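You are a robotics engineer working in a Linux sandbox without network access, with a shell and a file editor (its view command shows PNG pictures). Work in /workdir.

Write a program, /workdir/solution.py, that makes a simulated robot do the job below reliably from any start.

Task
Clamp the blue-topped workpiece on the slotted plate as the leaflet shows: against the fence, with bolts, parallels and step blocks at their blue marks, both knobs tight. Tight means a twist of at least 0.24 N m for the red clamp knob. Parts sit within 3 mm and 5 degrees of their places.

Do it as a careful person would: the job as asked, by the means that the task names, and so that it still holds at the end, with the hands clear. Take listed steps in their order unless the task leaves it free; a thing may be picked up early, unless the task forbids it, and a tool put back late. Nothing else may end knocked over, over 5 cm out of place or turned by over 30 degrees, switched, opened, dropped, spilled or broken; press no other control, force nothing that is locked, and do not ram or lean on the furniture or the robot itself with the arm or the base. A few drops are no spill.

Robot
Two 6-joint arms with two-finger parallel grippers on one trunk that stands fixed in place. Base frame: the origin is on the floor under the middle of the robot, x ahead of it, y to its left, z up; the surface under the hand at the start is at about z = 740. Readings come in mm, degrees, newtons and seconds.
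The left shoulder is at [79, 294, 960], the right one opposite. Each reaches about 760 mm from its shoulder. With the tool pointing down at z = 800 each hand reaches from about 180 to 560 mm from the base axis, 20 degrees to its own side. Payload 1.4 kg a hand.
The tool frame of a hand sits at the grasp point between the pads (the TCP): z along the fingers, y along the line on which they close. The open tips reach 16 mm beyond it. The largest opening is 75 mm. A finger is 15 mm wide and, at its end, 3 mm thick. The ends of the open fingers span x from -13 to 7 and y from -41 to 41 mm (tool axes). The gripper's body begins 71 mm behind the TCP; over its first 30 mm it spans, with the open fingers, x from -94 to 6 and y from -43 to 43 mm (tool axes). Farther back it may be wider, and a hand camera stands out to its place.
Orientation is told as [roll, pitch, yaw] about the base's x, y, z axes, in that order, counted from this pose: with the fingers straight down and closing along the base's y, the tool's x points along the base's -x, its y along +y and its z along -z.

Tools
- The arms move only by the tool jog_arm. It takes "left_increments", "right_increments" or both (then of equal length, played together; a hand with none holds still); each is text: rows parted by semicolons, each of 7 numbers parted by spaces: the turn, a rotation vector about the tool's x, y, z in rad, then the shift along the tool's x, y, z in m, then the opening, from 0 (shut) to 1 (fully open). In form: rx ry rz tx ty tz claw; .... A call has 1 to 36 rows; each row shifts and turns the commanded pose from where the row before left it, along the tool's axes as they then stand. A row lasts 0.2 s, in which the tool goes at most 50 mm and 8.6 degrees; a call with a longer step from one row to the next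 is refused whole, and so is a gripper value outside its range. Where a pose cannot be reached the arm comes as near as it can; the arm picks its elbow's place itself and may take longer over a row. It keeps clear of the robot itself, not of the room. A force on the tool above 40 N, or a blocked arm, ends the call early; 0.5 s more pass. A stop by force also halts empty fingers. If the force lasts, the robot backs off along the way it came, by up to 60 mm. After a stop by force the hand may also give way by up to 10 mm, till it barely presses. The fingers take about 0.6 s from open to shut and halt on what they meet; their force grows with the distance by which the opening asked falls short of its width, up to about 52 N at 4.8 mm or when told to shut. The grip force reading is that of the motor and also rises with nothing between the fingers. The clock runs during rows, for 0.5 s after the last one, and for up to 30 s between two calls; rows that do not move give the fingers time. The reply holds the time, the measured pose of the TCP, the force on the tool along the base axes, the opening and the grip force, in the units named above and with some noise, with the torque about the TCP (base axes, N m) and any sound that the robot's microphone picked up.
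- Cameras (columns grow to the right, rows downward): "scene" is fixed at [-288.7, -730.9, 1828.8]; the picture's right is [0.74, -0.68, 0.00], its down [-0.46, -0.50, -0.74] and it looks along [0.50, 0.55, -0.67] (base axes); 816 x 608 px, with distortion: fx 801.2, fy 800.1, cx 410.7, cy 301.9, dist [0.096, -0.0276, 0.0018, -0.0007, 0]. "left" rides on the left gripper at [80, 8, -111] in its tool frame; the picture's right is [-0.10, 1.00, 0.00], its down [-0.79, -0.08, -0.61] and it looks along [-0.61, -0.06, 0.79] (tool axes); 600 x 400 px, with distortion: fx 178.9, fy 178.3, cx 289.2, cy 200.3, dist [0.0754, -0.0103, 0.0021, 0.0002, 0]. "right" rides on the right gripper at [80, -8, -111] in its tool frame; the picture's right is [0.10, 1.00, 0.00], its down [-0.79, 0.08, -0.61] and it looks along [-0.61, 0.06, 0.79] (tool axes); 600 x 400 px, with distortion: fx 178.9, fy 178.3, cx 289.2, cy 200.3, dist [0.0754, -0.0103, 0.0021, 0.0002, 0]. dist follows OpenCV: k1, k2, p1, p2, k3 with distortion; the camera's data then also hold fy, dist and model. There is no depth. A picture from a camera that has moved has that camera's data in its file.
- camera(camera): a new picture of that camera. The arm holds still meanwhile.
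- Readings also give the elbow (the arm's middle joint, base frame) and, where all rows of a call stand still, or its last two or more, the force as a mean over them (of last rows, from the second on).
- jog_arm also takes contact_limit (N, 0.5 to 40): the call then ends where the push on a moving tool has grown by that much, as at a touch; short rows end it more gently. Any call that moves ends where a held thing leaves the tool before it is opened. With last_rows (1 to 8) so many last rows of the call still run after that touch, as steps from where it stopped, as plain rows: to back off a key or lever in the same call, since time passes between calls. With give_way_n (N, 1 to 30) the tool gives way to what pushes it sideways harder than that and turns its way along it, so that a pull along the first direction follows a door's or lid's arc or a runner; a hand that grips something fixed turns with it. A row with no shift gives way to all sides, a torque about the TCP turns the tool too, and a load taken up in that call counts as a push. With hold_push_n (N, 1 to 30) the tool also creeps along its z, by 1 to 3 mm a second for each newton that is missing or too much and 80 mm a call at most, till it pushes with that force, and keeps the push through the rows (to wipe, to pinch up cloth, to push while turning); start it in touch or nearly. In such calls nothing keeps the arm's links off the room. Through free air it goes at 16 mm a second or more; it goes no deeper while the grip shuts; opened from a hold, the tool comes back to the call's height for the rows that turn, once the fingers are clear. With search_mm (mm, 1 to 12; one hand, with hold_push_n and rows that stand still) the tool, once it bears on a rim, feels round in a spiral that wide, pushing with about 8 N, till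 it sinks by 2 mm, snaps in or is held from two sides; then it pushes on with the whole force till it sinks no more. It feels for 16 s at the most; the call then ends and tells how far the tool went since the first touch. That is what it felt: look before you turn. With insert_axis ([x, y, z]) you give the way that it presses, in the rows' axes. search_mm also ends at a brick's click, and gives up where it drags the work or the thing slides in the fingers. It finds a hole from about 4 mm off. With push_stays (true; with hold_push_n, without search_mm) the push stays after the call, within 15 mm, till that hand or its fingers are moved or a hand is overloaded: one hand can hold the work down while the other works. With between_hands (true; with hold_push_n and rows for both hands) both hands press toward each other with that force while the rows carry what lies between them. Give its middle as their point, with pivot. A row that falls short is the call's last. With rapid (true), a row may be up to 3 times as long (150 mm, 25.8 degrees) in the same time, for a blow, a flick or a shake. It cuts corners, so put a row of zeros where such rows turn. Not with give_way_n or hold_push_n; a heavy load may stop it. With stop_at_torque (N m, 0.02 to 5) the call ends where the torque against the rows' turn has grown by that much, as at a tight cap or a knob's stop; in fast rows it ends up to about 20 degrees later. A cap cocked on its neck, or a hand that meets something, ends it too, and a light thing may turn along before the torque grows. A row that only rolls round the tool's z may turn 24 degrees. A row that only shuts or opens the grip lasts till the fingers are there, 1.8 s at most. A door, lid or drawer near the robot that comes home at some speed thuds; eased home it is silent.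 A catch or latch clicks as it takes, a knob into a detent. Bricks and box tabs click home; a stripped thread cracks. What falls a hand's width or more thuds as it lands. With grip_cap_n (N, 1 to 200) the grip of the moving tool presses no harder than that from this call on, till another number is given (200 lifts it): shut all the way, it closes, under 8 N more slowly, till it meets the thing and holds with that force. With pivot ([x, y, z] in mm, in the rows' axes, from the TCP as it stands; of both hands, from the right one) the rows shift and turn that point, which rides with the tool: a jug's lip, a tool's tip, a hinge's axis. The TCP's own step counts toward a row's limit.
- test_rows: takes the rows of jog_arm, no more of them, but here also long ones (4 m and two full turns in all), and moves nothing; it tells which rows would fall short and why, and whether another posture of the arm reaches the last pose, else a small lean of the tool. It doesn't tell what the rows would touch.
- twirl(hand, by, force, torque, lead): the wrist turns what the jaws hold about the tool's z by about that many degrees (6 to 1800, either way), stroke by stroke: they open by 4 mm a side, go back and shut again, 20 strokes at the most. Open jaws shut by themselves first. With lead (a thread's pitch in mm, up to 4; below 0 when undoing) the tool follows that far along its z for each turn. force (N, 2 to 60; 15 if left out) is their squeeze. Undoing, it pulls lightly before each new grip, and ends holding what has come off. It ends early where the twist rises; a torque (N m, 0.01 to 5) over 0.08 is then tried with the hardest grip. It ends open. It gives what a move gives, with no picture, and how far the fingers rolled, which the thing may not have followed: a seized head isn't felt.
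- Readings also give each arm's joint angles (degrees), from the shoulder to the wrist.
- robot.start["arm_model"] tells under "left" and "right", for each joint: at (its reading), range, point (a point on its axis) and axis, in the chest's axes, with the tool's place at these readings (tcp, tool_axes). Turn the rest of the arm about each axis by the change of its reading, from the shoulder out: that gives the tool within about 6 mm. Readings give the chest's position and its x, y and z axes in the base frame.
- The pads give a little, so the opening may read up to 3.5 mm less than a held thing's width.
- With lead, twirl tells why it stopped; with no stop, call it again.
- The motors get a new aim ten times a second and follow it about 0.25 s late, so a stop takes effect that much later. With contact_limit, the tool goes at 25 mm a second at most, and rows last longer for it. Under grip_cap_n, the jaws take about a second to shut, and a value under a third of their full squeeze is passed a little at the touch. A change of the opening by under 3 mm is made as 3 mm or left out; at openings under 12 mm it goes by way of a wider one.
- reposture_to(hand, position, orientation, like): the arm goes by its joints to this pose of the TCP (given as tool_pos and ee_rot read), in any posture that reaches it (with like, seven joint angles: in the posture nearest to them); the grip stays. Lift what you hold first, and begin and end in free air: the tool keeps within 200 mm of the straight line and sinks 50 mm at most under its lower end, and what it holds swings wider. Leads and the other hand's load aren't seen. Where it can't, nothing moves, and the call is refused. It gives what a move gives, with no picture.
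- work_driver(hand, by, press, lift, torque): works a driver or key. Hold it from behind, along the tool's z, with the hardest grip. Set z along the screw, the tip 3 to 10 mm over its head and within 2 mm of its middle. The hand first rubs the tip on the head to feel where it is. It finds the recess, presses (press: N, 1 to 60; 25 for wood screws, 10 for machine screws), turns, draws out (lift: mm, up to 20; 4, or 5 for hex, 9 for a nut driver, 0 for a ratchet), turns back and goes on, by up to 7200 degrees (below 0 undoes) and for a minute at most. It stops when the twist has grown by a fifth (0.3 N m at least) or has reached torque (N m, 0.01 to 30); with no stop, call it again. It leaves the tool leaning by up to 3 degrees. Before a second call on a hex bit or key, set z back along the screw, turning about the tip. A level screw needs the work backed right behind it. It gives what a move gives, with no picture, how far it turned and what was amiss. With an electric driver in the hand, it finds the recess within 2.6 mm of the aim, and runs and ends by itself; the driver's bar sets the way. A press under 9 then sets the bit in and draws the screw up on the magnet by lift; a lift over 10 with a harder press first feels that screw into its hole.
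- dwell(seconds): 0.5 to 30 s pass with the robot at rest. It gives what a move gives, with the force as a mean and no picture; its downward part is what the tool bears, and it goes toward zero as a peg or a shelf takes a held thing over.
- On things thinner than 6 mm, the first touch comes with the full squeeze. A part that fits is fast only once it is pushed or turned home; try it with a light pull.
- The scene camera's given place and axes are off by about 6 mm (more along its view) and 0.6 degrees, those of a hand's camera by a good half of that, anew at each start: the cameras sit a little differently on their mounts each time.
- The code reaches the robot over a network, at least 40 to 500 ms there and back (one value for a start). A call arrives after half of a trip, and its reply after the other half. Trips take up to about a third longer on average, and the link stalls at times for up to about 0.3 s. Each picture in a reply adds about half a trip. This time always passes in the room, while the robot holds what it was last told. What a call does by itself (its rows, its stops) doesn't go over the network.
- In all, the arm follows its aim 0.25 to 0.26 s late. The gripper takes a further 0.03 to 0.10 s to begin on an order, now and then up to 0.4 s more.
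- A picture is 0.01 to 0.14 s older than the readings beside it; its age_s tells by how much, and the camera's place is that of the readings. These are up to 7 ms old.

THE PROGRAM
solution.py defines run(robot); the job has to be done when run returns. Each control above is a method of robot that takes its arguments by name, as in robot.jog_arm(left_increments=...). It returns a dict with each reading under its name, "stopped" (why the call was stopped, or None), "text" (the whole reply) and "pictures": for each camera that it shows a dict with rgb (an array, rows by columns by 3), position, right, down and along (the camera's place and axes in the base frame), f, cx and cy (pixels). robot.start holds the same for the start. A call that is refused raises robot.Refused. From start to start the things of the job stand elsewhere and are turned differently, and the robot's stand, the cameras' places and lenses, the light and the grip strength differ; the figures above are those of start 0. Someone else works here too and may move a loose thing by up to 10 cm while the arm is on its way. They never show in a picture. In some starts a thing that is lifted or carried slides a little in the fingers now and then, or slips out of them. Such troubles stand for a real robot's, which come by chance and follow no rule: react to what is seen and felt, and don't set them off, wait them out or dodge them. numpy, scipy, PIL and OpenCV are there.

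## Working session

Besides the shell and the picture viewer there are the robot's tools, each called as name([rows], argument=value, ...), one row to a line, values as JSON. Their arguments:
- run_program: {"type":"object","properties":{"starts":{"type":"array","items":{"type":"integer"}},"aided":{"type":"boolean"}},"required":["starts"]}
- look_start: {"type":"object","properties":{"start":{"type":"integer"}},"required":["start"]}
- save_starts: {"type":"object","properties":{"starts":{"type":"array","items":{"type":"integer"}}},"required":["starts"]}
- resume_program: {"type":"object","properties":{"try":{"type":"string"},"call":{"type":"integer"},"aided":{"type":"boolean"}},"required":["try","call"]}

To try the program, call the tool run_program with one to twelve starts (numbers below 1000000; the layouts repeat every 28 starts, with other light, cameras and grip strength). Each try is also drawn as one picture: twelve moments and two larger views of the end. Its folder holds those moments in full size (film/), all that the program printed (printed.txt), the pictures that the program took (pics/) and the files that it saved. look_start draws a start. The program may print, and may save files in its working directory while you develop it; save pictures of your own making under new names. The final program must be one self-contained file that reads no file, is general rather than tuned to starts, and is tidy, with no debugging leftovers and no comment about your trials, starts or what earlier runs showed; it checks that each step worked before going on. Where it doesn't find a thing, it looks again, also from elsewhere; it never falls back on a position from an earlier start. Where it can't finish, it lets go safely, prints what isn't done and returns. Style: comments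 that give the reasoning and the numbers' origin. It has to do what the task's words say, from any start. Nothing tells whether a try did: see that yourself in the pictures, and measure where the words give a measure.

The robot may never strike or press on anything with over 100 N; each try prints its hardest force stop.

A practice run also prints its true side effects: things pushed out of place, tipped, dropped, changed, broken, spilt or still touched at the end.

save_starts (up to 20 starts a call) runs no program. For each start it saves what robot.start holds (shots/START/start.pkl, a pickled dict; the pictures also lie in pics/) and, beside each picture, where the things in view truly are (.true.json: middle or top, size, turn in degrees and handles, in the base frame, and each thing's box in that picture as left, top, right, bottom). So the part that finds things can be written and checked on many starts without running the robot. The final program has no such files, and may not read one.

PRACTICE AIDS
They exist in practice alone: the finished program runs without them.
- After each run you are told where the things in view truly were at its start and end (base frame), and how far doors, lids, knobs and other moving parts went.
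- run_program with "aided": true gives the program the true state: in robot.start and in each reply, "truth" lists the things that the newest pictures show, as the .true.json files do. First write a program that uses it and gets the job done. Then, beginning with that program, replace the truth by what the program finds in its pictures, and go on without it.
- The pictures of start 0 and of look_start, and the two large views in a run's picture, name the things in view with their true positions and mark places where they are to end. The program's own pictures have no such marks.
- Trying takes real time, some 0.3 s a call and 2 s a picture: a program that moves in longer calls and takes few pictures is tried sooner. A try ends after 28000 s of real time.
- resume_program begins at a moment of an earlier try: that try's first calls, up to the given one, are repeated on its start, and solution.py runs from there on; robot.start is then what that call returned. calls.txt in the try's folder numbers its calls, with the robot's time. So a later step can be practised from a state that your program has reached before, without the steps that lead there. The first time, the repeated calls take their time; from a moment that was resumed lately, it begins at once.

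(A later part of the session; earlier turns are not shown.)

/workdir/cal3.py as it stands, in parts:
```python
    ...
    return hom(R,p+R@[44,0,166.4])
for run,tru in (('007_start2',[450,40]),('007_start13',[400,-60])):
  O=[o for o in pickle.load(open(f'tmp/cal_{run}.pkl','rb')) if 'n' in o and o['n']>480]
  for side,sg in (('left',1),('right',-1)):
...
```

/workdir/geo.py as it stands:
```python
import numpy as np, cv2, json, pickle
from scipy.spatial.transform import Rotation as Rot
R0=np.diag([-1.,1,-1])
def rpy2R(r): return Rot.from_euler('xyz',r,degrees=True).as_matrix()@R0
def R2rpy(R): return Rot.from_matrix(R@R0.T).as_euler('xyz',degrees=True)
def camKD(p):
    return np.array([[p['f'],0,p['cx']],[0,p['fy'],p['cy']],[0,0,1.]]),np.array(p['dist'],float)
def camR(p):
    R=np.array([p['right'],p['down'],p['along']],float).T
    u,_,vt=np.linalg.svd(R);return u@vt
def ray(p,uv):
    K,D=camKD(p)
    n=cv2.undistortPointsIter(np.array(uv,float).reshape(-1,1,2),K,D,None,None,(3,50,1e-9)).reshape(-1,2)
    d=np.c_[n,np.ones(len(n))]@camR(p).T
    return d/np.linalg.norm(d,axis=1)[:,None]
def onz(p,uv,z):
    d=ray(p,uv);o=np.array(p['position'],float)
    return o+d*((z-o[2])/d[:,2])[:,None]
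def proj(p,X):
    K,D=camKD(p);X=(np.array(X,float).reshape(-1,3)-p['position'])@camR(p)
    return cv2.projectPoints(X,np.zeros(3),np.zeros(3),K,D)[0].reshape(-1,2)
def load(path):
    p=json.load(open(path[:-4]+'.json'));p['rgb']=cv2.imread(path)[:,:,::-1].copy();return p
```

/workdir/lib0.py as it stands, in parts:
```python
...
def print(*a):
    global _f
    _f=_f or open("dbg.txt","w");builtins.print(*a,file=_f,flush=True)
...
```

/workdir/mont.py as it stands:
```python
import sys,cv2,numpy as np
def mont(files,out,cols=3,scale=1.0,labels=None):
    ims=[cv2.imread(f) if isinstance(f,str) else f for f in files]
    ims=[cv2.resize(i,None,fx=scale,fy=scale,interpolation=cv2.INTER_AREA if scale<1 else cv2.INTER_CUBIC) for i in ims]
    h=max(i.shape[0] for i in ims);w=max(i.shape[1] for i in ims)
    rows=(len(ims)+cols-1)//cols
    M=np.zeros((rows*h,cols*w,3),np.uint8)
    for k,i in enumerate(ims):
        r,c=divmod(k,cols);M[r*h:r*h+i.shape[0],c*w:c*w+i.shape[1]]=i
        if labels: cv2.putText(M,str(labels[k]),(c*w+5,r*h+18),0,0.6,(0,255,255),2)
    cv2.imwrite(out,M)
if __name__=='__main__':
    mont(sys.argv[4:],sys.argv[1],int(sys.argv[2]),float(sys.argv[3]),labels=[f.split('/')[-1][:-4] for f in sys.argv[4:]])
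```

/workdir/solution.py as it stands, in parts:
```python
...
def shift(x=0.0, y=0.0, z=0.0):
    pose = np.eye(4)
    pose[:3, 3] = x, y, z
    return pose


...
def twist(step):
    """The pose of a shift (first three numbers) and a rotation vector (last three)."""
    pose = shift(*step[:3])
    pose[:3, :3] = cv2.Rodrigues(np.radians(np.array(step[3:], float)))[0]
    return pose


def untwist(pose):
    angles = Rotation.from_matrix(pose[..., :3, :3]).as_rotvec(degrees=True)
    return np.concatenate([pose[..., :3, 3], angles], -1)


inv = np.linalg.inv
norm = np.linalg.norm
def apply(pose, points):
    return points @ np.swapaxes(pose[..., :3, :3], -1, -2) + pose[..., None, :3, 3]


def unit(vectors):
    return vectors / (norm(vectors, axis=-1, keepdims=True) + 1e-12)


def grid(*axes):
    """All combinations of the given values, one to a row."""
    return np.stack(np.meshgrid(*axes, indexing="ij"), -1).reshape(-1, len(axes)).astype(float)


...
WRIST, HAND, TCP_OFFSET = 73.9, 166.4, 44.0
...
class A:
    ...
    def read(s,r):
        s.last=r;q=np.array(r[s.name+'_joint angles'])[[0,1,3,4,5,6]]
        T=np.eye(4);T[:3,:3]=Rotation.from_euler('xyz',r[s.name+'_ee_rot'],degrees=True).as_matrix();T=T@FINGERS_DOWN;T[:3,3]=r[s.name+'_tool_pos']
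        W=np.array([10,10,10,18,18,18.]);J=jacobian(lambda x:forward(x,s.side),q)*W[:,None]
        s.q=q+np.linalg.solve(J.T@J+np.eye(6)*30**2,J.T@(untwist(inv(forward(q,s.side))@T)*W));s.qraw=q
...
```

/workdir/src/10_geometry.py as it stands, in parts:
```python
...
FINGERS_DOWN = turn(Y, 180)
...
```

View /workdir/tmp/m.png

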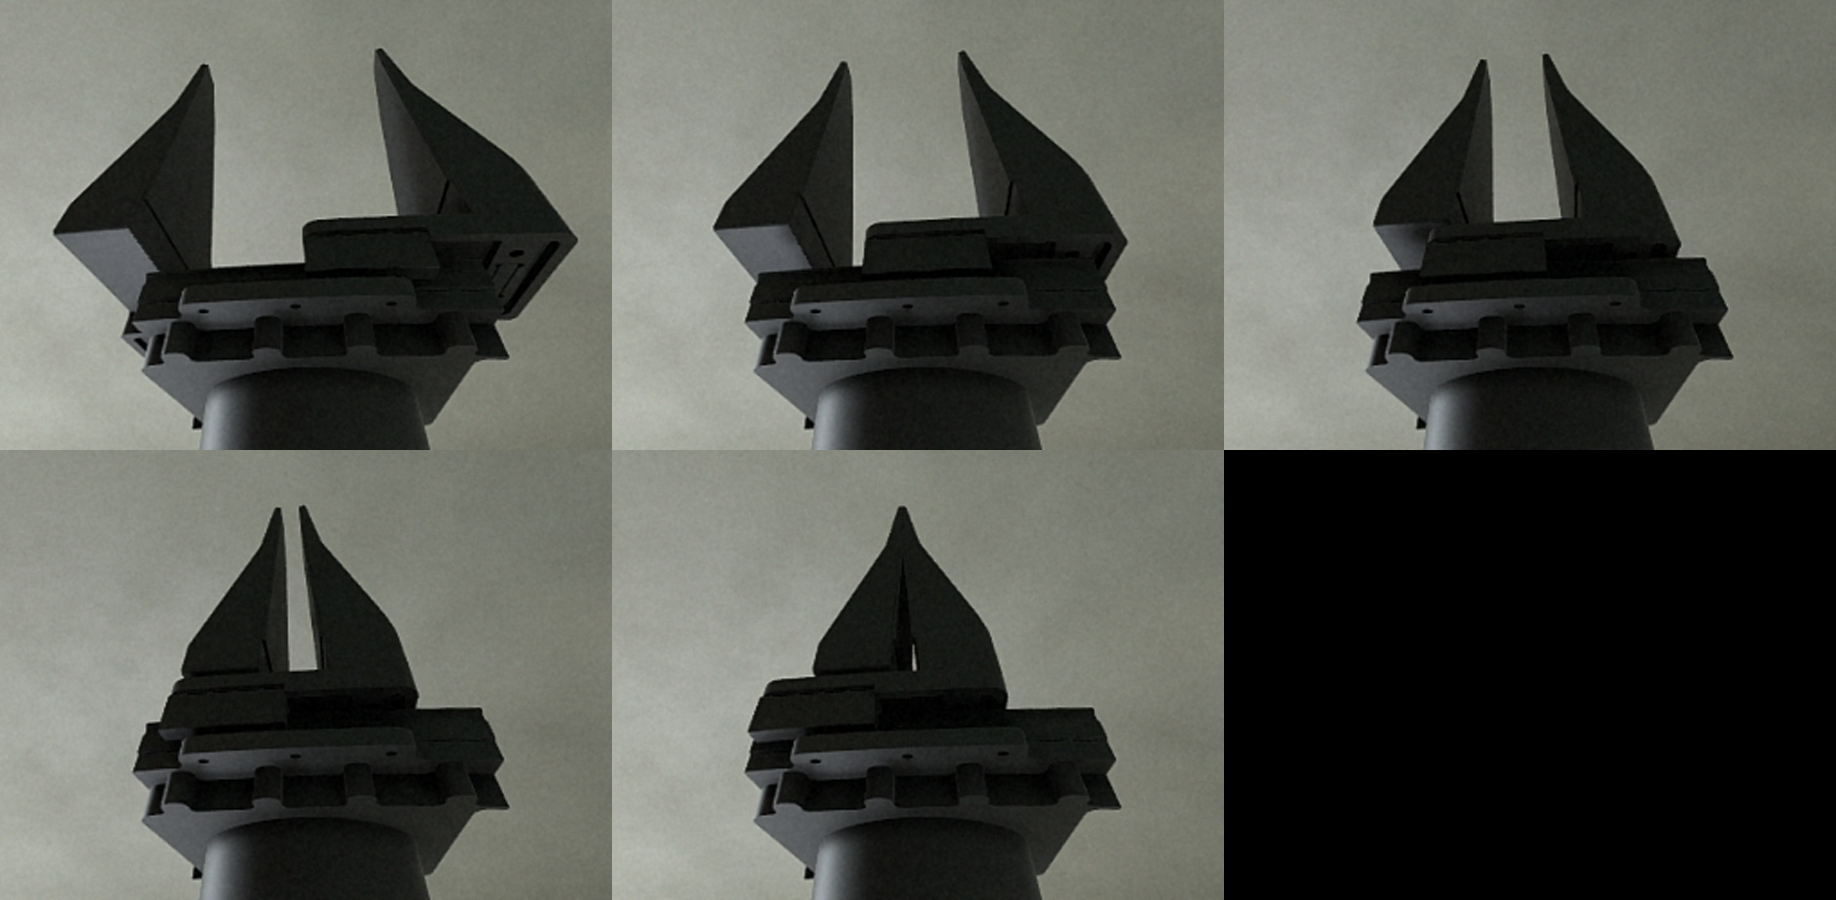

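```bash
cd /workdir
cat > src/20_solids.py <<'E'


# ---------------------------------------------------------------- shapes

def box(x0, x1, y0, y1, z0, z1):
    return grid([x0, x1], [y0, y1], [z0, z1])


def circle(radius, z, x=0.0, y=0.0, sides=20):
    """Corners of a level polygon, counter-clockwise."""
    a = np.arange(sides) * 2 * np.pi / sides
    return np.c_[x + radius * np.cos(a), y + radius * np.sin(a), np.full(sides, z)]


def rod(radius, z0, z1, x=0.0, y=0.0, sides=20):
    return np.vstack([circle(radius, z, x, y, sides) for z in (z0, z1)])


def along(a, b, spacing):
    """Evenly spread points between a and b, without the ends."""
    count = max(1, round(norm(b - a) / spacing))
    return a + (b - a) * (np.arange(count)[:, None] + 0.5) / count


class Marks:
    """Points along lines that show in a picture, with each line's direction.

    `tint` is the colour by which the left side of a line outshines its right side (zero: any
    difference will do); where `stroke` is set, it is that of a drawn line over its ground.
    """

    def __init__(self, spacing=3.0):
        self.spacing = spacing
        self.rows = np.zeros((0, 10))

    def add(self, corners, tint=(0, 0, 0), stroke=False, closed=False):
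        corners = np.array(corners, float)
        corners = np.pad(corners, ((0, 0), (0, 3 - corners.shape[1])))
        ends = np.roll(corners, -1, 0) if closed else corners[1:]
        for a, b in zip(corners, ends):
            rows = [[*point, *unit(b - a), *tint, stroke] for point in along(a, b, self.spacing)]
            self.rows = np.vstack([self.rows, rows])
        return self

    def edges(self, eye):
        return self.rows, np.ones(len(self.rows), bool)


class Solid:
    """A union of convex pieces, each given by its corners."""

    def __init__(self, *pieces, marks=None):
        self.pieces = pieces
        self.corners = np.vstack(pieces)
        self.middle = (self.corners.min(0) + self.corners.max(0)) / 2
        self.radius = norm(self.corners - self.middle, axis=1).max()
        self.marks = (marks or Marks()).rows
        hulls = [ConvexHull(piece) for piece in pieces]
        faces = [np.unique(hull.equations.round(5), axis=0) for hull in hulls]
        most = max(len(f) for f in faces)
        self.planes = np.array([np.resize(f, (most, 4)) for f in faces])
        self.creases = self.exposed_creases(hulls)

    def exposed_creases(self, hulls):
        """Rows of point, direction and both face normals, for creases on the union's outside."""
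        rows = []
        for hull in hulls:
            for i, neighbours in enumerate(hull.neighbors):
                for j in neighbours[neighbours > i]:
                    n1, n2 = hull.equations[[i, j], :3]
                    if n1 @ n2 < 0.999:
                        a, b = hull.points[np.intersect1d(*hull.simplices[[i, j]])]
                        rows += [[*p, *unit(b - a), *n1, *n2] for p in along(a, b, 2.0)]
        rows = np.array(rows)
        points, n1, n2 = rows[:, :3], rows[:, 6:9], rows[:, 9:]
        exposed = [self.distance(points + 0.3 * unit(a - b) + 0.1 * a) > 0.02
                   for a, b in ((n1, n2), (n2, n1))]
        return rows[exposed[0] & exposed[1]]

    def plane_distances(self, points):
        return np.tensordot(points, self.planes[..., :3], (-1, -1)) + self.planes[..., 3]

    def distance(self, points):
        """Roughly how far points lie outside (negative: inside)."""
        return self.plane_distances(points).max(-1).min(-1)

    def hides(self, points, eye):
        """Which points have this solid between themselves and the eye."""
        near, far = self.plane_distances(points), self.plane_distances(eye)
        with np.errstate(divide="ignore", invalid="ignore"):
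            cross = near / (near - far)
        enter = np.where(near > 0, np.where(far < near, cross, 2), 0).max(-1)
        leave = np.where((near <= 0) & (far > 0), cross, 1).min(-1)
        return (enter < leave).any(-1)

    def edges(self, eye):
        """The edge points that face the eye (rows as in Marks), and which lie on the outline."""
        points, n1, n2 = self.creases[:, :3], self.creases[:, 6:9], self.creases[:, 9:]
        front1, front2 = (((eye - points) * n).sum(1) > 0 for n in (n1, n2))
        outline = front1 != front2
        keep = outline | (front1 & ((n1 * n2).sum(1) < 0.75))
        rows = np.vstack([np.pad(self.creases[keep, :6], ((0, 0), (0, 4))), self.marks])
        outline = np.r_[outline[keep], np.zeros(len(self.marks), bool)]
        lifted = np.vstack([points[keep] + 0.15 * unit(n1 + n2)[keep],
                            self.marks[:, :3] + 0.3 * unit(eye - self.marks[:, :3])])
        seen = ~self.hides(lifted, eye)
        return rows[seen], outline[seen]

    def skin(self, spacing):
        """Points on all faces, about `spacing` apart."""
        points = []
        for piece in self.pieces:
            for a, b, c in piece[ConvexHull(piece).simplices]:
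                count = int(max(norm(b - a), norm(c - a), norm(c - b)) / spacing) + 2
                w = grid(*[np.linspace(0, 1, count)] * 2)
                w = w[w.sum(1) < 1.001]
                points.append(a + w @ [b - a, c - a])
        points = np.vstack(points)
        points = points[np.argsort(-norm(points - self.middle, axis=1))]
        return points[np.unique((points / spacing).round(), axis=0, return_index=True)[1]]
E
cat > src/40_vision.py <<'E'


# ---------------------------------------------------------------- pictures and edge fitting

class View:
    """A picture with its camera's pose and the solids (with poses) that may block its sight."""

    def __init__(self, picture, pose, blockers=()):
        self.rgb = picture["rgb"].astype(np.float32)
        self.focal = np.array([picture["f"], picture["fy"]])
        self.centre = np.array([picture["cx"], picture["cy"]])
        self.distortion = np.array(picture["dist"], float)
        self.pose = pose
        self.blockers = list(blockers)

    @property
    def eye(self):
        return self.pose[:3, 3]

    def project(self, points):
        local = (points - self.eye) @ self.pose[:3, :3]
        x, y = np.moveaxis(local[..., :2] / np.maximum(local[..., 2:], 1e-3), -1, 0)
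        k1, k2, p1, p2, _ = self.distortion
        # The lens polynomial folds back far outside the picture, so it is cut off there.
        r2 = np.minimum(x * x + y * y, 5)
        gain = 1 + k1 * r2 + k2 * r2 * r2
        bent = [x * gain + 2 * p1 * x * y + p2 * (r2 + 2 * x * x),
                y * gain + 2 * p2 * x * y + p1 * (r2 + 2 * y * y)]
        pixels = np.stack(bent, -1) * self.focal + self.centre
        return np.where((r2 < 5)[..., None], pixels, -999.0)

    def colours(self, pixels):
        """Colours at a two-dimensional array of pixel positions."""
        return cv2.remap(self.rgb, pixels.astype(np.float32), None, cv2.INTER_LINEAR,
                         borderMode=cv2.BORDER_REPLICATE)

    def frames(self, pixels):
        return ((pixels > 4) & (pixels < np.array(self.rgb.shape[1::-1]) - 5)).all(-1)

    def sees(self, points, others=()):
        """Which points lie inside the picture with nothing in front of them."""
        seen = self.frames(self.project(points))
        for solid, pose in self.blockers + list(others):
            local, eye = apply(inv(pose), points), apply(inv(pose), self.eye[None])[0]
            miss = norm(np.cross(unit(local - eye), solid.middle - eye), axis=1)
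            close = seen & (miss < solid.radius)
            seen[close] = ~solid.hides(local[close], eye)
        return seen


class Profiles:
    """Edge strength across each visible edge point of a shape, within `reach` pixels."""

    STEP = 0.5

    def __init__(self, views, shape, pose, reach, others):
        self.offsets = np.arange(-reach, reach + 0.01, self.STEP)
        parts = [self.sample(view, shape, pose, others) for view in views]
        self.strength, self.slope, self.outline = (np.concatenate(p) for p in zip(*parts))

    def sample(self, view, shape, pose, others):
        rows, outline = shape.edges(apply(inv(pose), view.eye[None])[0])
        points = apply(pose, rows[:, :3])
        seen = view.sees(points, others)
        rows, outline, points = rows[seen], outline[seen], points[seen]
        if not len(rows):
            return np.zeros((0, len(self.offsets))), np.zeros((0, 6)), outline
        pixels = view.project(points)
        tangent = unit(view.project(points + 0.1 * rows[:, 3:6] @ pose[:3, :3].T) - pixels)
        normal = tangent[:, ::-1] * [-1, 1]
        moved = [view.project(apply(pose @ twist(e), rows[:, :3])) for e in np.eye(6) * 0.01]
        slope = ((np.array(moved) - pixels) * normal).sum(-1).T / 0.01
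        wider = np.arange(-4, len(self.offsets) + 4) * self.STEP + self.offsets[0]
        line = pixels[:, None] + normal[:, None] * wider[:, None]
        c = sum(view.colours(line + aside * tangent[:, None]) for aside in (-0.9, 0, 0.9)) / 3
        step = (c[:, 2:-6] + c[:, 3:-5] - c[:, 5:-3] - c[:, 6:-2]) / 2
        ridge = 2 * c[:, 4:-4] - c[:, :-8] - c[:, 8:]
        tint, stroke = rows[:, None, 6:9], rows[:, 9, None, None] > 0
        tinted = (np.where(stroke, ridge, step) * tint).sum(-1)
        strength = np.where(tint.any(-1), tinted, norm(step, axis=-1) / 1.5)
        # Whatever a typical place along the profiles shows is grain, not edge.
        strength = np.maximum(strength - np.percentile(abs(strength), 40), 0)
        return strength, slope, outline

    def best_step(self, basis, mean, rng):
        """The step (in units of `basis`) that lays the most edge points on edges.

        Random trials, drawn ever closer round the best ones, avoid the nearest wrong edge.
        """
        some = rng.permutation(len(self.slope))[:250]
        score = self.strength[some] / (self.strength[some] + 15)
        slope, spread = self.slope[some] @ basis / self.STEP, np.eye(basis.shape[1])
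        centre, count = mean.copy(), len(self.offsets)
        for blur in (3.0, 2.0, 1.2, 0.7):
            soft = cv2.GaussianBlur(score, (0, 1), blur)
            trials = centre + rng.standard_normal((1200, len(mean))) @ spread
            trials[0] = 0
            at = (trials @ slope.T + count / 2).astype(int).clip(0, count - 1)
            value = soft[np.arange(len(some)), at].mean(1) - 0.003 * ((trials - mean) ** 2).sum(1)
            elite = trials[np.argsort(-value)[:25]]
            centre = elite[:8].mean(0)
            spread = np.linalg.cholesky(np.cov(elite.T) + 1e-6 * np.eye(len(mean))).T
        return centre

    def peaks(self):
        """For each point the offset of the best edge near it, and a weight from 0 to 1."""
        s = self.strength
        crest = (s[:, 1:-1] >= s[:, :-2]) & (s[:, 1:-1] > s[:, 2:])
        merit = crest * np.sqrt(s[:, 1:-1]) * np.exp(-0.25 * self.offsets[1:-1] ** 2)
        best, rows = merit.argmax(1) + 1, np.arange(len(s))
        before, top, after = (s[rows, best + k] for k in (-1, 0, 1))
        within = 0.5 * (before - after) / np.minimum(before - 2 * top + after, -1e-3)
        weight = crest[rows, best - 1] * ((top - 3) / 15).clip(0, 1)
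        return self.offsets[best] + self.STEP * within.clip(-1, 1), weight


class Fit:
    """The pose at which a shape's edges lie on those of the pictures.

    The columns of `basis` are the one-sigma twists by which the guess may be off. `support` is
    the share of the outline that found an edge, `count` the number of outline points in sight
    and `information` the inverse covariance of the result.
    """

    EDGE_NOISE = 0.8  # px; far above the scatter of a point, as neighbours err together

    def __init__(self, views, shape, guess, basis, others=()):
        self.pose, self.support, self.count = guess, 0.0, 0
        self.information = np.zeros((6, 6))
        step = np.zeros(basis.shape[1])
        rng = np.random.default_rng(0)
        found = Profiles(views, shape, guess, 2, others)
        if len(found.slope) < 8:
            return
        reach = np.percentile(norm(found.slope @ basis, axis=1), 80)
        while reach > 1.0:
            found = Profiles(views, shape, self.pose, min(round(2.5 * reach) + 2, 40), others)
            if len(found.slope) < 8:
                return
            share = reach / np.percentile(norm(found.slope @ basis, axis=1), 80)
            step += share * found.best_step(basis * share, np.zeros(len(step)), rng)
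            self.pose, reach = guess @ twist(basis @ step), reach / 3
        for _ in range(3):
            found = Profiles(views, shape, self.pose, 3, others)
            if len(found.slope) < 8:
                return
            offset, weight = found.peaks()
            slope, change = found.slope @ basis, np.zeros(len(step))
            for scale in (1.5, 1.0, 0.6, 0.5):
                trust = weight / (1 + ((offset - slope @ change) / scale) ** 2) ** 2
                weighted = slope.T * trust / self.EDGE_NOISE ** 2
                change = np.linalg.solve(weighted @ slope + np.eye(len(step)),
                                         weighted @ offset - step)
            step += change
            self.pose = guess @ twist(basis @ step)
        hit = np.sqrt(weight) * np.exp(-((offset - slope @ change) / 0.8) ** 2)
        self.count = int(found.outline.sum())
        self.support = hit[found.outline].sum() / max(self.count, 8)
        self.information = (found.slope.T * trust) @ found.slope / self.EDGE_NOISE ** 2
E
cat > src/30_models.py <<'E'


# ---------------------------------------------------------------- the hand
# Tool frame. The finger's outline was triangulated from the hand camera at several openings;
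# the body's box is the one in the robot's description, with 4 mm to spare.

MAX_OPENING = 75.0
FINGER_BACK = [(-7, 16), (-11.5, 8), (-16.5, 1.5), (-34, -17), (-82, -66)]  # x, z
FINGER_THICKNESS = [(16, 2.4), (-15, 7.3), (-52, 22.5)]  # z, thickness
FINGER_FRONT, FINGER_TIP = 6.5, 16.0
CAMERA_MOUNT = {1: twist([80.3, 7.9, -110.85, -28.46, -31.33, 91.74]),
                -1: twist([80.3, -7.9, -110.85, -30.54, -27.70, 81.10])}


def finger_solid(margin):
    """The finger on the +y side, with its pad in the plane y = 0."""
    sections = [box(back - margin, FINGER_FRONT + margin, -margin, thickness + margin, z, z)
                for z, back, thickness in ((FINGER_TIP + margin, -7, 2.4), (-15, -32, 7.3),
                                           (-52, -69, 22.5), (-72, -88, 26))]
    return Solid(*[np.vstack(pair) for pair in zip(sections, sections[1:])])


def finger_marks(opening):
    """The fingers' outline as the hand's camera sees it."""
    marks = Marks(1.5)
    for side in (1, -1):
        outer = [(FINGER_FRONT, side * (opening / 2 + t), z) for z, t in FINGER_THICKNESS]
        inner = [(x, side * opening / 2, z) for x, z in [(FINGER_FRONT, FINGER_TIP)] + FINGER_BACK]
        marks.add(outer).add(inner[1:-1]).add([outer[0], inner[0]])
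    return marks


FINGER_SHADOW = finger_solid(1.2)
MIRROR = np.diag([1.0, -1, 1, 1])
BODY = Solid(box(-98, 10, -52, 52, -105, -58), rod(38, -250, -105, x=-TCP_OFFSET, sides=12))


def hand_blockers(tool, opening):
    return [(FINGER_SHADOW, tool @ shift(y=opening / 2)), (BODY, tool),
            (FINGER_SHADOW, tool @ MIRROR @ shift(y=opening / 2))]


# ---------------------------------------------------------------- the plate
# The plate's frame is the world frame: origin in the middle of its top, x away from the robot,
# y to the left along the slots. All sizes were measured in close pictures.

TABLE = -32.0
SLOT_HALF, SLOT_PITCH, LAND_END = 4.8, 48.0, 102.0
RIM_X, RIM_Y, RIM_WIDTH = 62.0, 134.0, 8.0
BOLT_Y, FENCE_X, PIN_Y, PARALLEL_Y = 43.0, 32.0, 18.0, 20.0


def plate_marks():
    metal, rim, blue_line, blue_fill = (0, 1, 0), (0, 0, 1), (-0.5, -0.5, 1), (-0.5, -0.5, 1)
    s, p, e, x, y, w = SLOT_HALF, SLOT_PITCH, LAND_END, RIM_X, RIM_Y, RIM_WIDTH
    marks = Marks()
    for near, far in ((s, p - s), (s - p, -s)):
        marks.add([(near, -e), (far, -e), (far, e), (near, e)], metal, closed=True)
    half = [(p + s, e), (p + s, -e), (x, -e), (x, -y), (-x, -y), (-x, -e)]
    marks.add(half + [(-a, -b) for a, b in half], metal, closed=True)
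    marks.add(np.array([(-1, -1), (1, -1), (1, 1), (-1, 1)]) * (x + w, y + w), rim, closed=True)
    for end in (1, -1):
        marks.add(circle(4.1, 0, FENCE_X, end * PIN_Y, 12)[::-1], metal, closed=True)
        marks.add([(-7.5, end * BOLT_Y), (-17, end * BOLT_Y + 4), (-17, end * BOLT_Y - 4)],
                  blue_fill, closed=True)
        a, b = end * (PARALLEL_Y - 6.5), end * (PARALLEL_Y + 6.5)
        strokes = [[(s + 1, a), (24, a), (24, b), (s + 1, b)]]
        strokes += [[(-s - 1, k), (s + 1 - p, k)] for k in (a, b)]
        strokes += [np.array([(s + 1, 53.6), (14, 53.6), (14, e - 2)]) * (k, end) for k in (1, -1)]
        for stroke in strokes:
            marks.add(stroke, blue_line, stroke=True)
    return marks


PLATE_MARKS = plate_marks()
E
cat > build.py <<'E'
import sys,glob
src=''.join(open(f).read() for f in sorted(glob.glob('/workdir/src/*.py')))
for f in sys.argv[1:]: src+='\n\n'+open(f).read()
compile(src,'solution.py','exec')
open('/workdir/solution.py','w').write(src)
E
cat > dev.py <<'E'
import glob,pickle,json,time,sys
exec(compile(''.join(open(f).read() for f in sorted(glob.glob('/workdir/src/*.py'))),'src','exec'))
from geo import load
from mont import mont
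np.set_printoptions(precision=2,suppress=True,linewidth=200)
def draw(view,items,crop=None,k=4,others=(),raw=False):
    """items: [(shape,pose)]; returns BGR crop around the first item"""
    P=[]
    for shape,pose in items:
        rows,out=shape.edges(apply(inv(pose),view.eye[None])[0]);p=apply(pose,rows[:,:3]);s=view.sees(p,others);P.append((view.project(p[s]),out[s]))
    if crop is None or np.isscalar(crop):
        u=P[0][0] if len(P[0][0]) else np.array([[300,200.]]);c=(u.min(0)+u.max(0))/2;r=crop or max(30,(u.max(0)-u.min(0)).max()/2+12)
        k=k if crop else 200/r;crop=(c[0]-r,c[1]-r,c[0]+r,c[1]+r)
    M=np.array([[k,0,-crop[0]*k],[0,k,-crop[1]*k]],float)
    im=cv2.warpAffine(view.rgb,M,(int((crop[2]-crop[0])*k),int((crop[3]-crop[1])*k)),flags=cv2.INTER_CUBIC).clip(0,255)
    im=(255*(im/255)**.75).astype('u1')[:,:,::-1].copy()
    if not raw:
      for u,out in P:
        for x,o in zip(u*k+M[:,2],out): cv2.circle(im,tuple(int(v*16) for v in x),12,(0,255,0) if o else (0,255,255),-1,cv2.LINE_AA,4)
    return im
E
cat > t_fing.py <<'E'
from dev import *
R=[];ims=[];res={}
B=np.diag([3.5,3.5,3.5,.35,.35,.35])
t=time.time()
for s in range(28):
    d=pickle.load(open(f'shots/{s}/start.pkl','rb'))
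    for name,sg in(('left',1),('right',-1)):
        v=View(d['pictures'][name],CAMERA_MOUNT[sg]);M=finger_marks(d[name+'_grip_width'])
        f=Fit([v],M,np.eye(4),B);R.append(np.r_[sg,untwist(f.pose),f.support])
        p=Profiles([v],M,f.pose,3,());o,w=p.peaks();res.setdefault(sg,[]).append(np.where(w>.5,o,np.nan))
        if s<4: ims.append(draw(v,[(M,f.pose)],(160,160,420,270),3))
R=np.array(R);print(time.time()-t)
for sg in(1,-1):
    A=R[R[:,0]==sg];print(A.mean(0),A.std(0),np.sort(A[:,7])[:6]);print(np.nanmedian(res[sg],0)[::3].round(1))
mont(ims,'tmp/m.png',2)
E
python t_fing.py
```

```text
1.5263593196868896
[ 1.    0.28 -0.66  0.28  0.22 -0.49 -0.1   0.7 ] [0.   2.65 1.69 3.01 0.14 0.11 0.06 0.07] [0.51 0.58 0.62 0.63 0.63 0.63]
[ 0.9  0.4  0.4  0.4  0.3  0.2  0.2 -0.2 -0.2 -0.2 -0.2 -0.1 -0.1 -0.1 -0.1  0.1 -0.4 -0.1  0.1  0.2  0.2 -0.1 -0.3 -0.6 -0.9 -1.1 -0.9 -0.5 -0.5 -0.5 -0.5 -0.4 -0.3  0.1  0.1  0.1  0.1  0.1  0.1
  0.   0.1  0.   0.6  0.3 -0.  -0.1 -0.1  0.1  0.3  0.6  0.9  1.1]
[-1.    1.45 -0.38 -0.39  0.05 -0.5  -0.02  0.7 ] [0.   2.83 1.54 3.25 0.13 0.09 0.07 0.06] [0.55 0.58 0.61 0.61 0.61 0.66]
[ 1.   0.4  0.5  0.4  0.4  0.4  0.3 -0.1 -0.1 -0.1 -0.1 -0.1 -0.1 -0.1 -0.1 -0.1 -0.6 -0.2  0.1  0.2  0.2 -0.  -0.4 -0.6 -0.8 -1.  -1.  -0.6 -0.5 -0.4 -0.4 -0.4 -0.3  0.1  0.1  0.1  0.1  0.1  0.1
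  0.1  0.1 -0.1  0.4  0.2 -0.  -0.1 -0.   0.1  0.4  0.7  1.   1.2]
```

View /workdir/tmp/m.png

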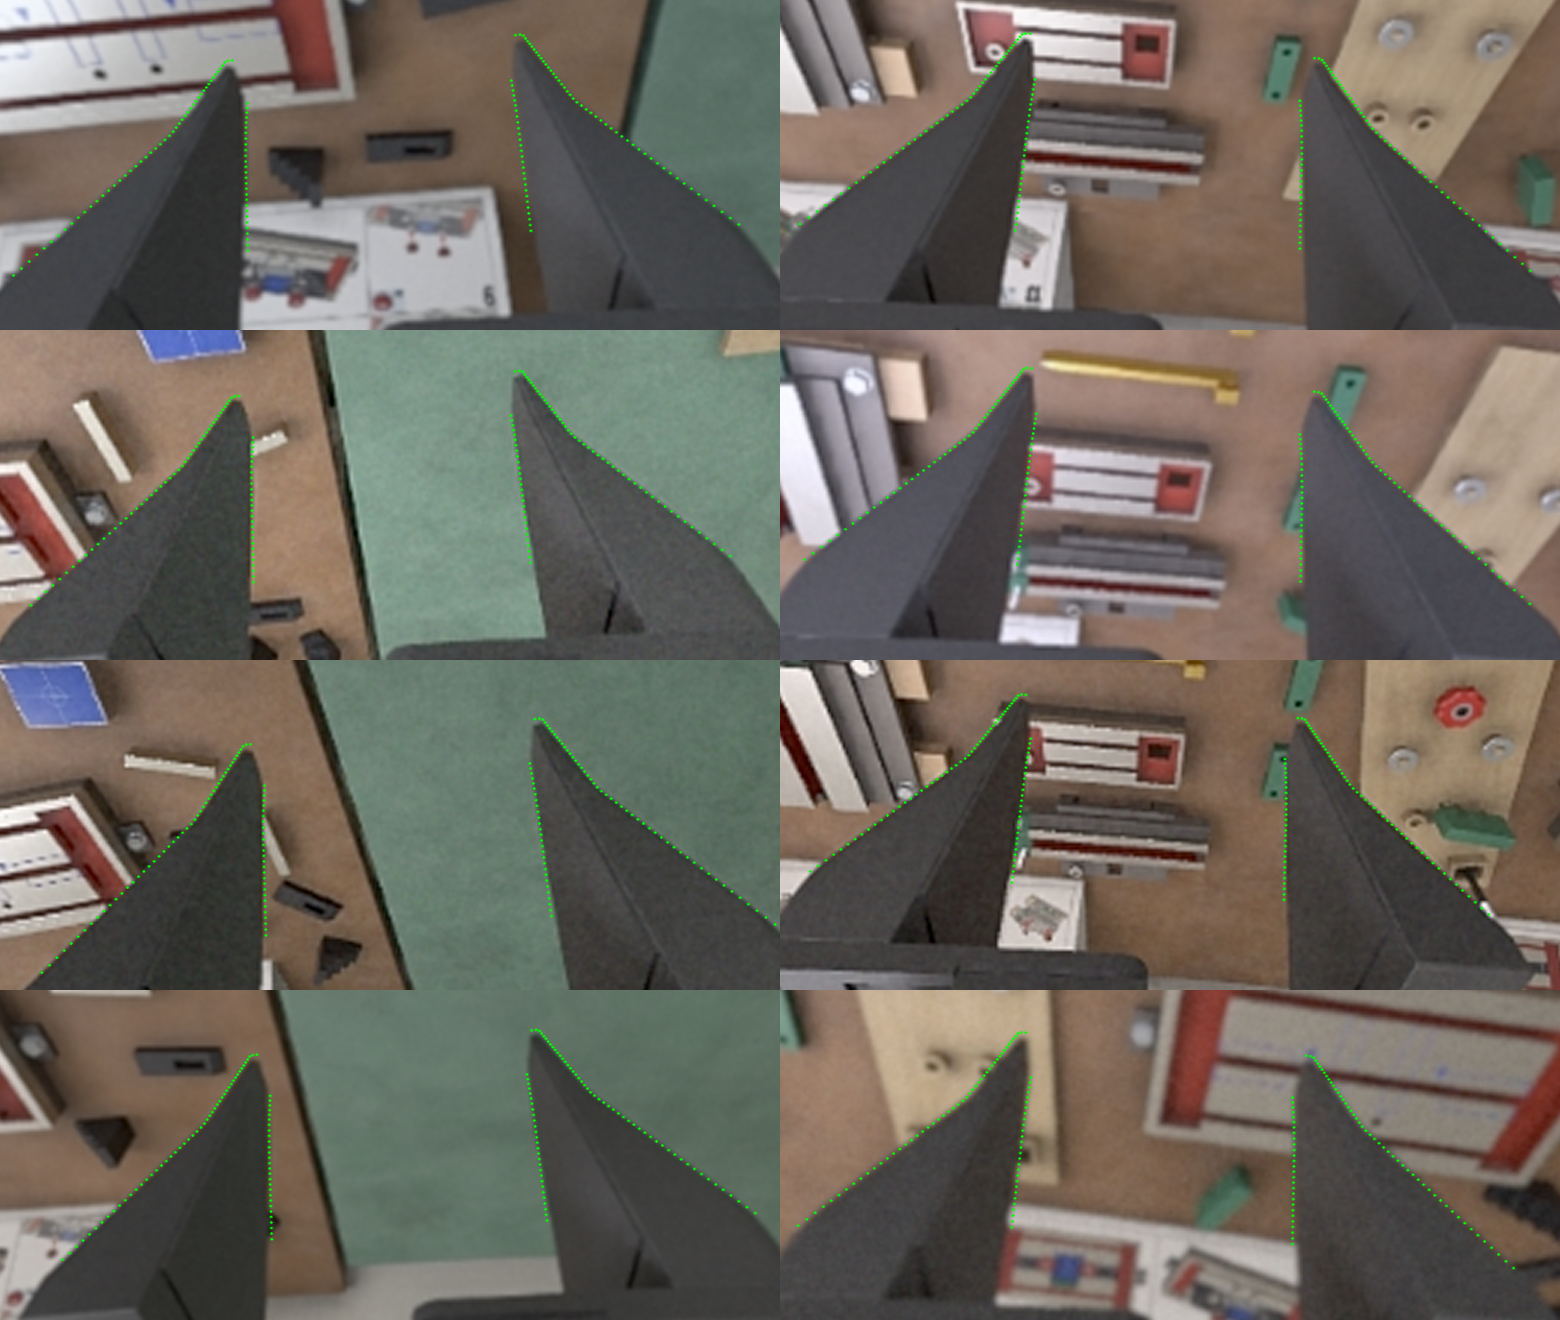

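```bash
cd /workdir && cat > t_fing2.py <<'E'
from dev import *
from scipy.optimize import least_squares
cams=[]
for s in range(28):
    d=pickle.load(open(f'shots/{s}/start.pkl','rb'))
    for name,sg in(('left',1),('right',-1)): cams.append([(View(d['pictures'][name],CAMERA_MOUNT[sg]),d[name+'_grip_width'])])
for run in ('007_start2','007_start13'):
    O=[o for o in pickle.load(open(f'tmp/cal_{run}.pkl','rb')) if 'finger' in o]
    for name,sg in(('left',1),('right',-1)):
        cams.append([(View(load(o['f']),CAMERA_MOUNT[sg]),o['r'][name+'_grip_width']) for o in O if o['side']==name][:3])
# params: xf,ztip,t_tip,t2,zk,tk,t3,t4, inner: y0, x_a,x_b,x_c,x_d, y1
p0=np.array([6.5,15.5,2.4,2.9,-15,7.3,14.5,22.5, 0,-6,-10,-16,-34,0])
def lines(p):
    xf,zt,t0,t1,zk,tk,t3,t4,y0,xa,xb,xc,xd,y1=p
    outer=[(xf,t1,12),(xf,tk,zk),(xf,t3,-34),(xf,t4,-52)]
    inner=[(xb,y0,8),(xc,y0,1),(xd,y1,-17)]
    tip=[(xf,0.4,zt),(xf,1.9,zt)]
    return [(a,b) for L in (outer,inner,tip) for a,b in zip(L,L[1:])]
N=[18,13,13,6,16,2]
def pts(p,w):
    P=[];T=[]
    for sd in(1,-1):
        for (a,b),n in zip(lines(p),N):
            a=(np.array(a)+[0,w/2,0])*[1,sd,1];b=(np.array(b)+[0,w/2,0])*[1,sd,1]
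            P.append(a+(b-a)*(np.arange(n)[:,None]+.5)/n);T.append(np.tile(unit(b-a),(n,1)))
    return np.vstack(P),np.vstack(T)
class M:
    def __init__(s,P,T): s.rows=np.c_[P,T,np.zeros((len(P),4))]
    def edges(s,e): return s.rows,np.ones(len(s.rows),bool)
p=p0.copy();B=np.diag([3.,2,3,.3,.3,.3]);tw=[untwist(Fit([c[0][0]],M(*pts(p,c[0][1])),np.eye(4),B).pose) for c in cams]
tw=np.array(tw)
for it in range(4):
    obs=[]
    for i,c in enumerate(cams):
        for v,w in c:
            P,T=pts(p,w);pose=twist(tw[i]);o,wt=Profiles([v],M(P,T),pose,3,()).peaks()
            u=v.project(apply(pose,P));t=unit(v.project(apply(pose,P+.1*T))-u);n=t[:,::-1]*[-1,1]
            obs.append((i,v,w,u+n*o[:,None],n,wt*(1 if len(c)==1 else 2)))
    def res(x):
        p=x[:14];t=x[14:].reshape(-1,6);cache={}
        r=[]
        for i,v,w,u,n,wt in obs:
            if w not in cache: cache[w]=pts(p,w)[0]
            r.append(((v.project(apply(twist(t[i]),cache[w]))-u)*n).sum(1)*wt/.3)
        return np.r_[np.concatenate(r),(t/[3,2,3,.25,.25,.25]).ravel(),t.mean(0)*[3,3,3,60,60,60],(p-p0)/10]
    x=np.r_[p,tw.ravel()]
    for k in range(2):
        r=res(x);J=np.array([(res(x+e*1e-3)-r)/1e-3 for e in np.eye(len(x))]).T
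        W=np.ones(len(r));n=len(obs)*2*sum(N);W[:n]=1/(1+(r[:n]/1.5)**2)
        x=x-np.linalg.solve(J.T@(J*W[:,None]),J.T@(W*r))
    p=x[:14];tw=x[14:].reshape(-1,6);print(p,np.median(abs(r[:n]))*.3,tw.mean(0),tw.std(0))
R=r[:n].reshape(len(obs),-1)*.3;print(np.median(R,0)[:sum(N)].round(1))
loc=np.array([CAMERA_MOUNT[1 if i%2==0 else -1][:3,:3].T@(apply(twist(t),np.zeros((1,3)))[0]) for i,t in enumerate(tw)]);print('cam axes',loc.std(0),abs(loc).max(0))
E
time python t_fing2.py
```

```text
[  6.37  13.43   2.4    2.76 -14.25   7.48  15.78  23.29  -0.    -6.    -8.99 -15.59 -32.     1.05] 0.08746726531675465 [ 0.   -0.45  1.8   0.12 -0.01 -0.05] [2.88 1.64 3.34 0.15 0.18 0.16]
[  6.34  14.37   2.4    3.07 -12.47   7.47  16.51  23.99   0.03  -6.   -10.89 -17.   -33.69   1.16] 0.0634934194659258 [-0.   -0.45  0.15  0.12 -0.01 -0.05] [2.89 1.62 3.42 0.16 0.18 0.12]
[  6.34  14.56   2.4    3.12 -12.25   7.47  16.62  24.04   0.02  -6.   -10.88 -17.12 -34.     1.2 ] 0.06554686547006117 [-0.   -0.45 -0.06  0.12 -0.01 -0.05] [2.89 1.62 3.42 0.17 0.18 0.12]
[  6.33  14.6    2.4    3.13 -12.21   7.47  16.64  24.05   0.02  -6.   -10.89 -17.14 -34.04   1.21] 0.06630644562939783 [-0.   -0.45 -0.1   0.12 -0.01 -0.05] [2.89 1.62 3.42 0.17 0.18 0.12]
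[ 0.1  0.   0.   0.   0.   0.   0.   0.   0.   0.   0.   0.   0.   0.   0.   0.   0.   0.1  0.1  0.   0.   0.   0.   0.   0.  -0.   0.   0.  -0.   0.   0.  -0.   0.   0.   0.   0.   0.   0.1  0.1
  0.1  0.  -0.  -0.2 -0.5 -0.  -0.  -0.  -0.  -0.  -0.  -0.  -0.1 -0.  -0.1 -0.  -0.  -0.  -0.  -0.1 -0.  -0.  -0.  -0.  -0.1 -0.1 -0.  -0.   0.1]
cam axes [1.65 2.07 3.97] [ 4.27  6.31 11.51]
real	0m20.807s
user	0m21.897s
sys	0m0.481s
```

```bash
cd /workdir && python - <<'E'
from dev import *
# precise nominal camera mount from logs
for run in ('007_start2',):
    O=pickle.load(open(f'tmp/cal_{run}.pkl','rb'))
    for name,sg in(('left',1),('right',-1)):
        A=[]
        for o in O:
            if o['side']==name and 'read' in o:
                T=np.eye(4);T[:3,:3]=Rotation.from_euler('xyz',o['r'][name+'_ee_rot'],degrees=True).as_matrix();T=T@FINGERS_DOWN;T[:3,3]=o['r'][name+'_tool_pos']
                A.append(untwist(inv(T)@o['read']))
        print(len(A),np.round(np.median(A,0),3).tolist(),np.std(A,0))
d=pickle.load(open('shots/3/start.pkl','rb'));p=d['pictures']['left'];print(p['position'].tolist(),p['right'].tolist())
# trunk
ims=[]
for s in (3,8,16):
    d=pickle.load(open(f'shots/{s}/start.pkl','rb'));p=d['pictures']['scene'];T=np.eye(4);T[:3,:3]=np.c_[p['right'],p['down'],p['along']];T[:3,3]=p['position'];v=View(p,T)
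    im=p['rgb'][:,:,::-1].copy()
    for z,c in((880,(0,255,0)),(740,(0,255,255))):
        for x in (100,150):
            u=v.project(np.array([[x,y,z] for y in range(-400,401,20)],float))
            for a in u: cv2.circle(im,tuple(int(k) for k in a),1,c,-1)
    ims.append(im)
mont(ims,'tmp/m.png',3,.8)
E
```

```text
60 [80.432, 7.518, -110.875, -28.394, -31.405, 91.813] [0.53 0.42 0.37 0.11 0.1  0.09]
60 [79.9, -7.906, -110.632, -30.501, -27.757, 81.151] [0.47 0.7  0.47 0.08 0.12 0.12]
[196.2, 448.7, 1123.9] [0.0927, 0.9956, 0.0125]
```

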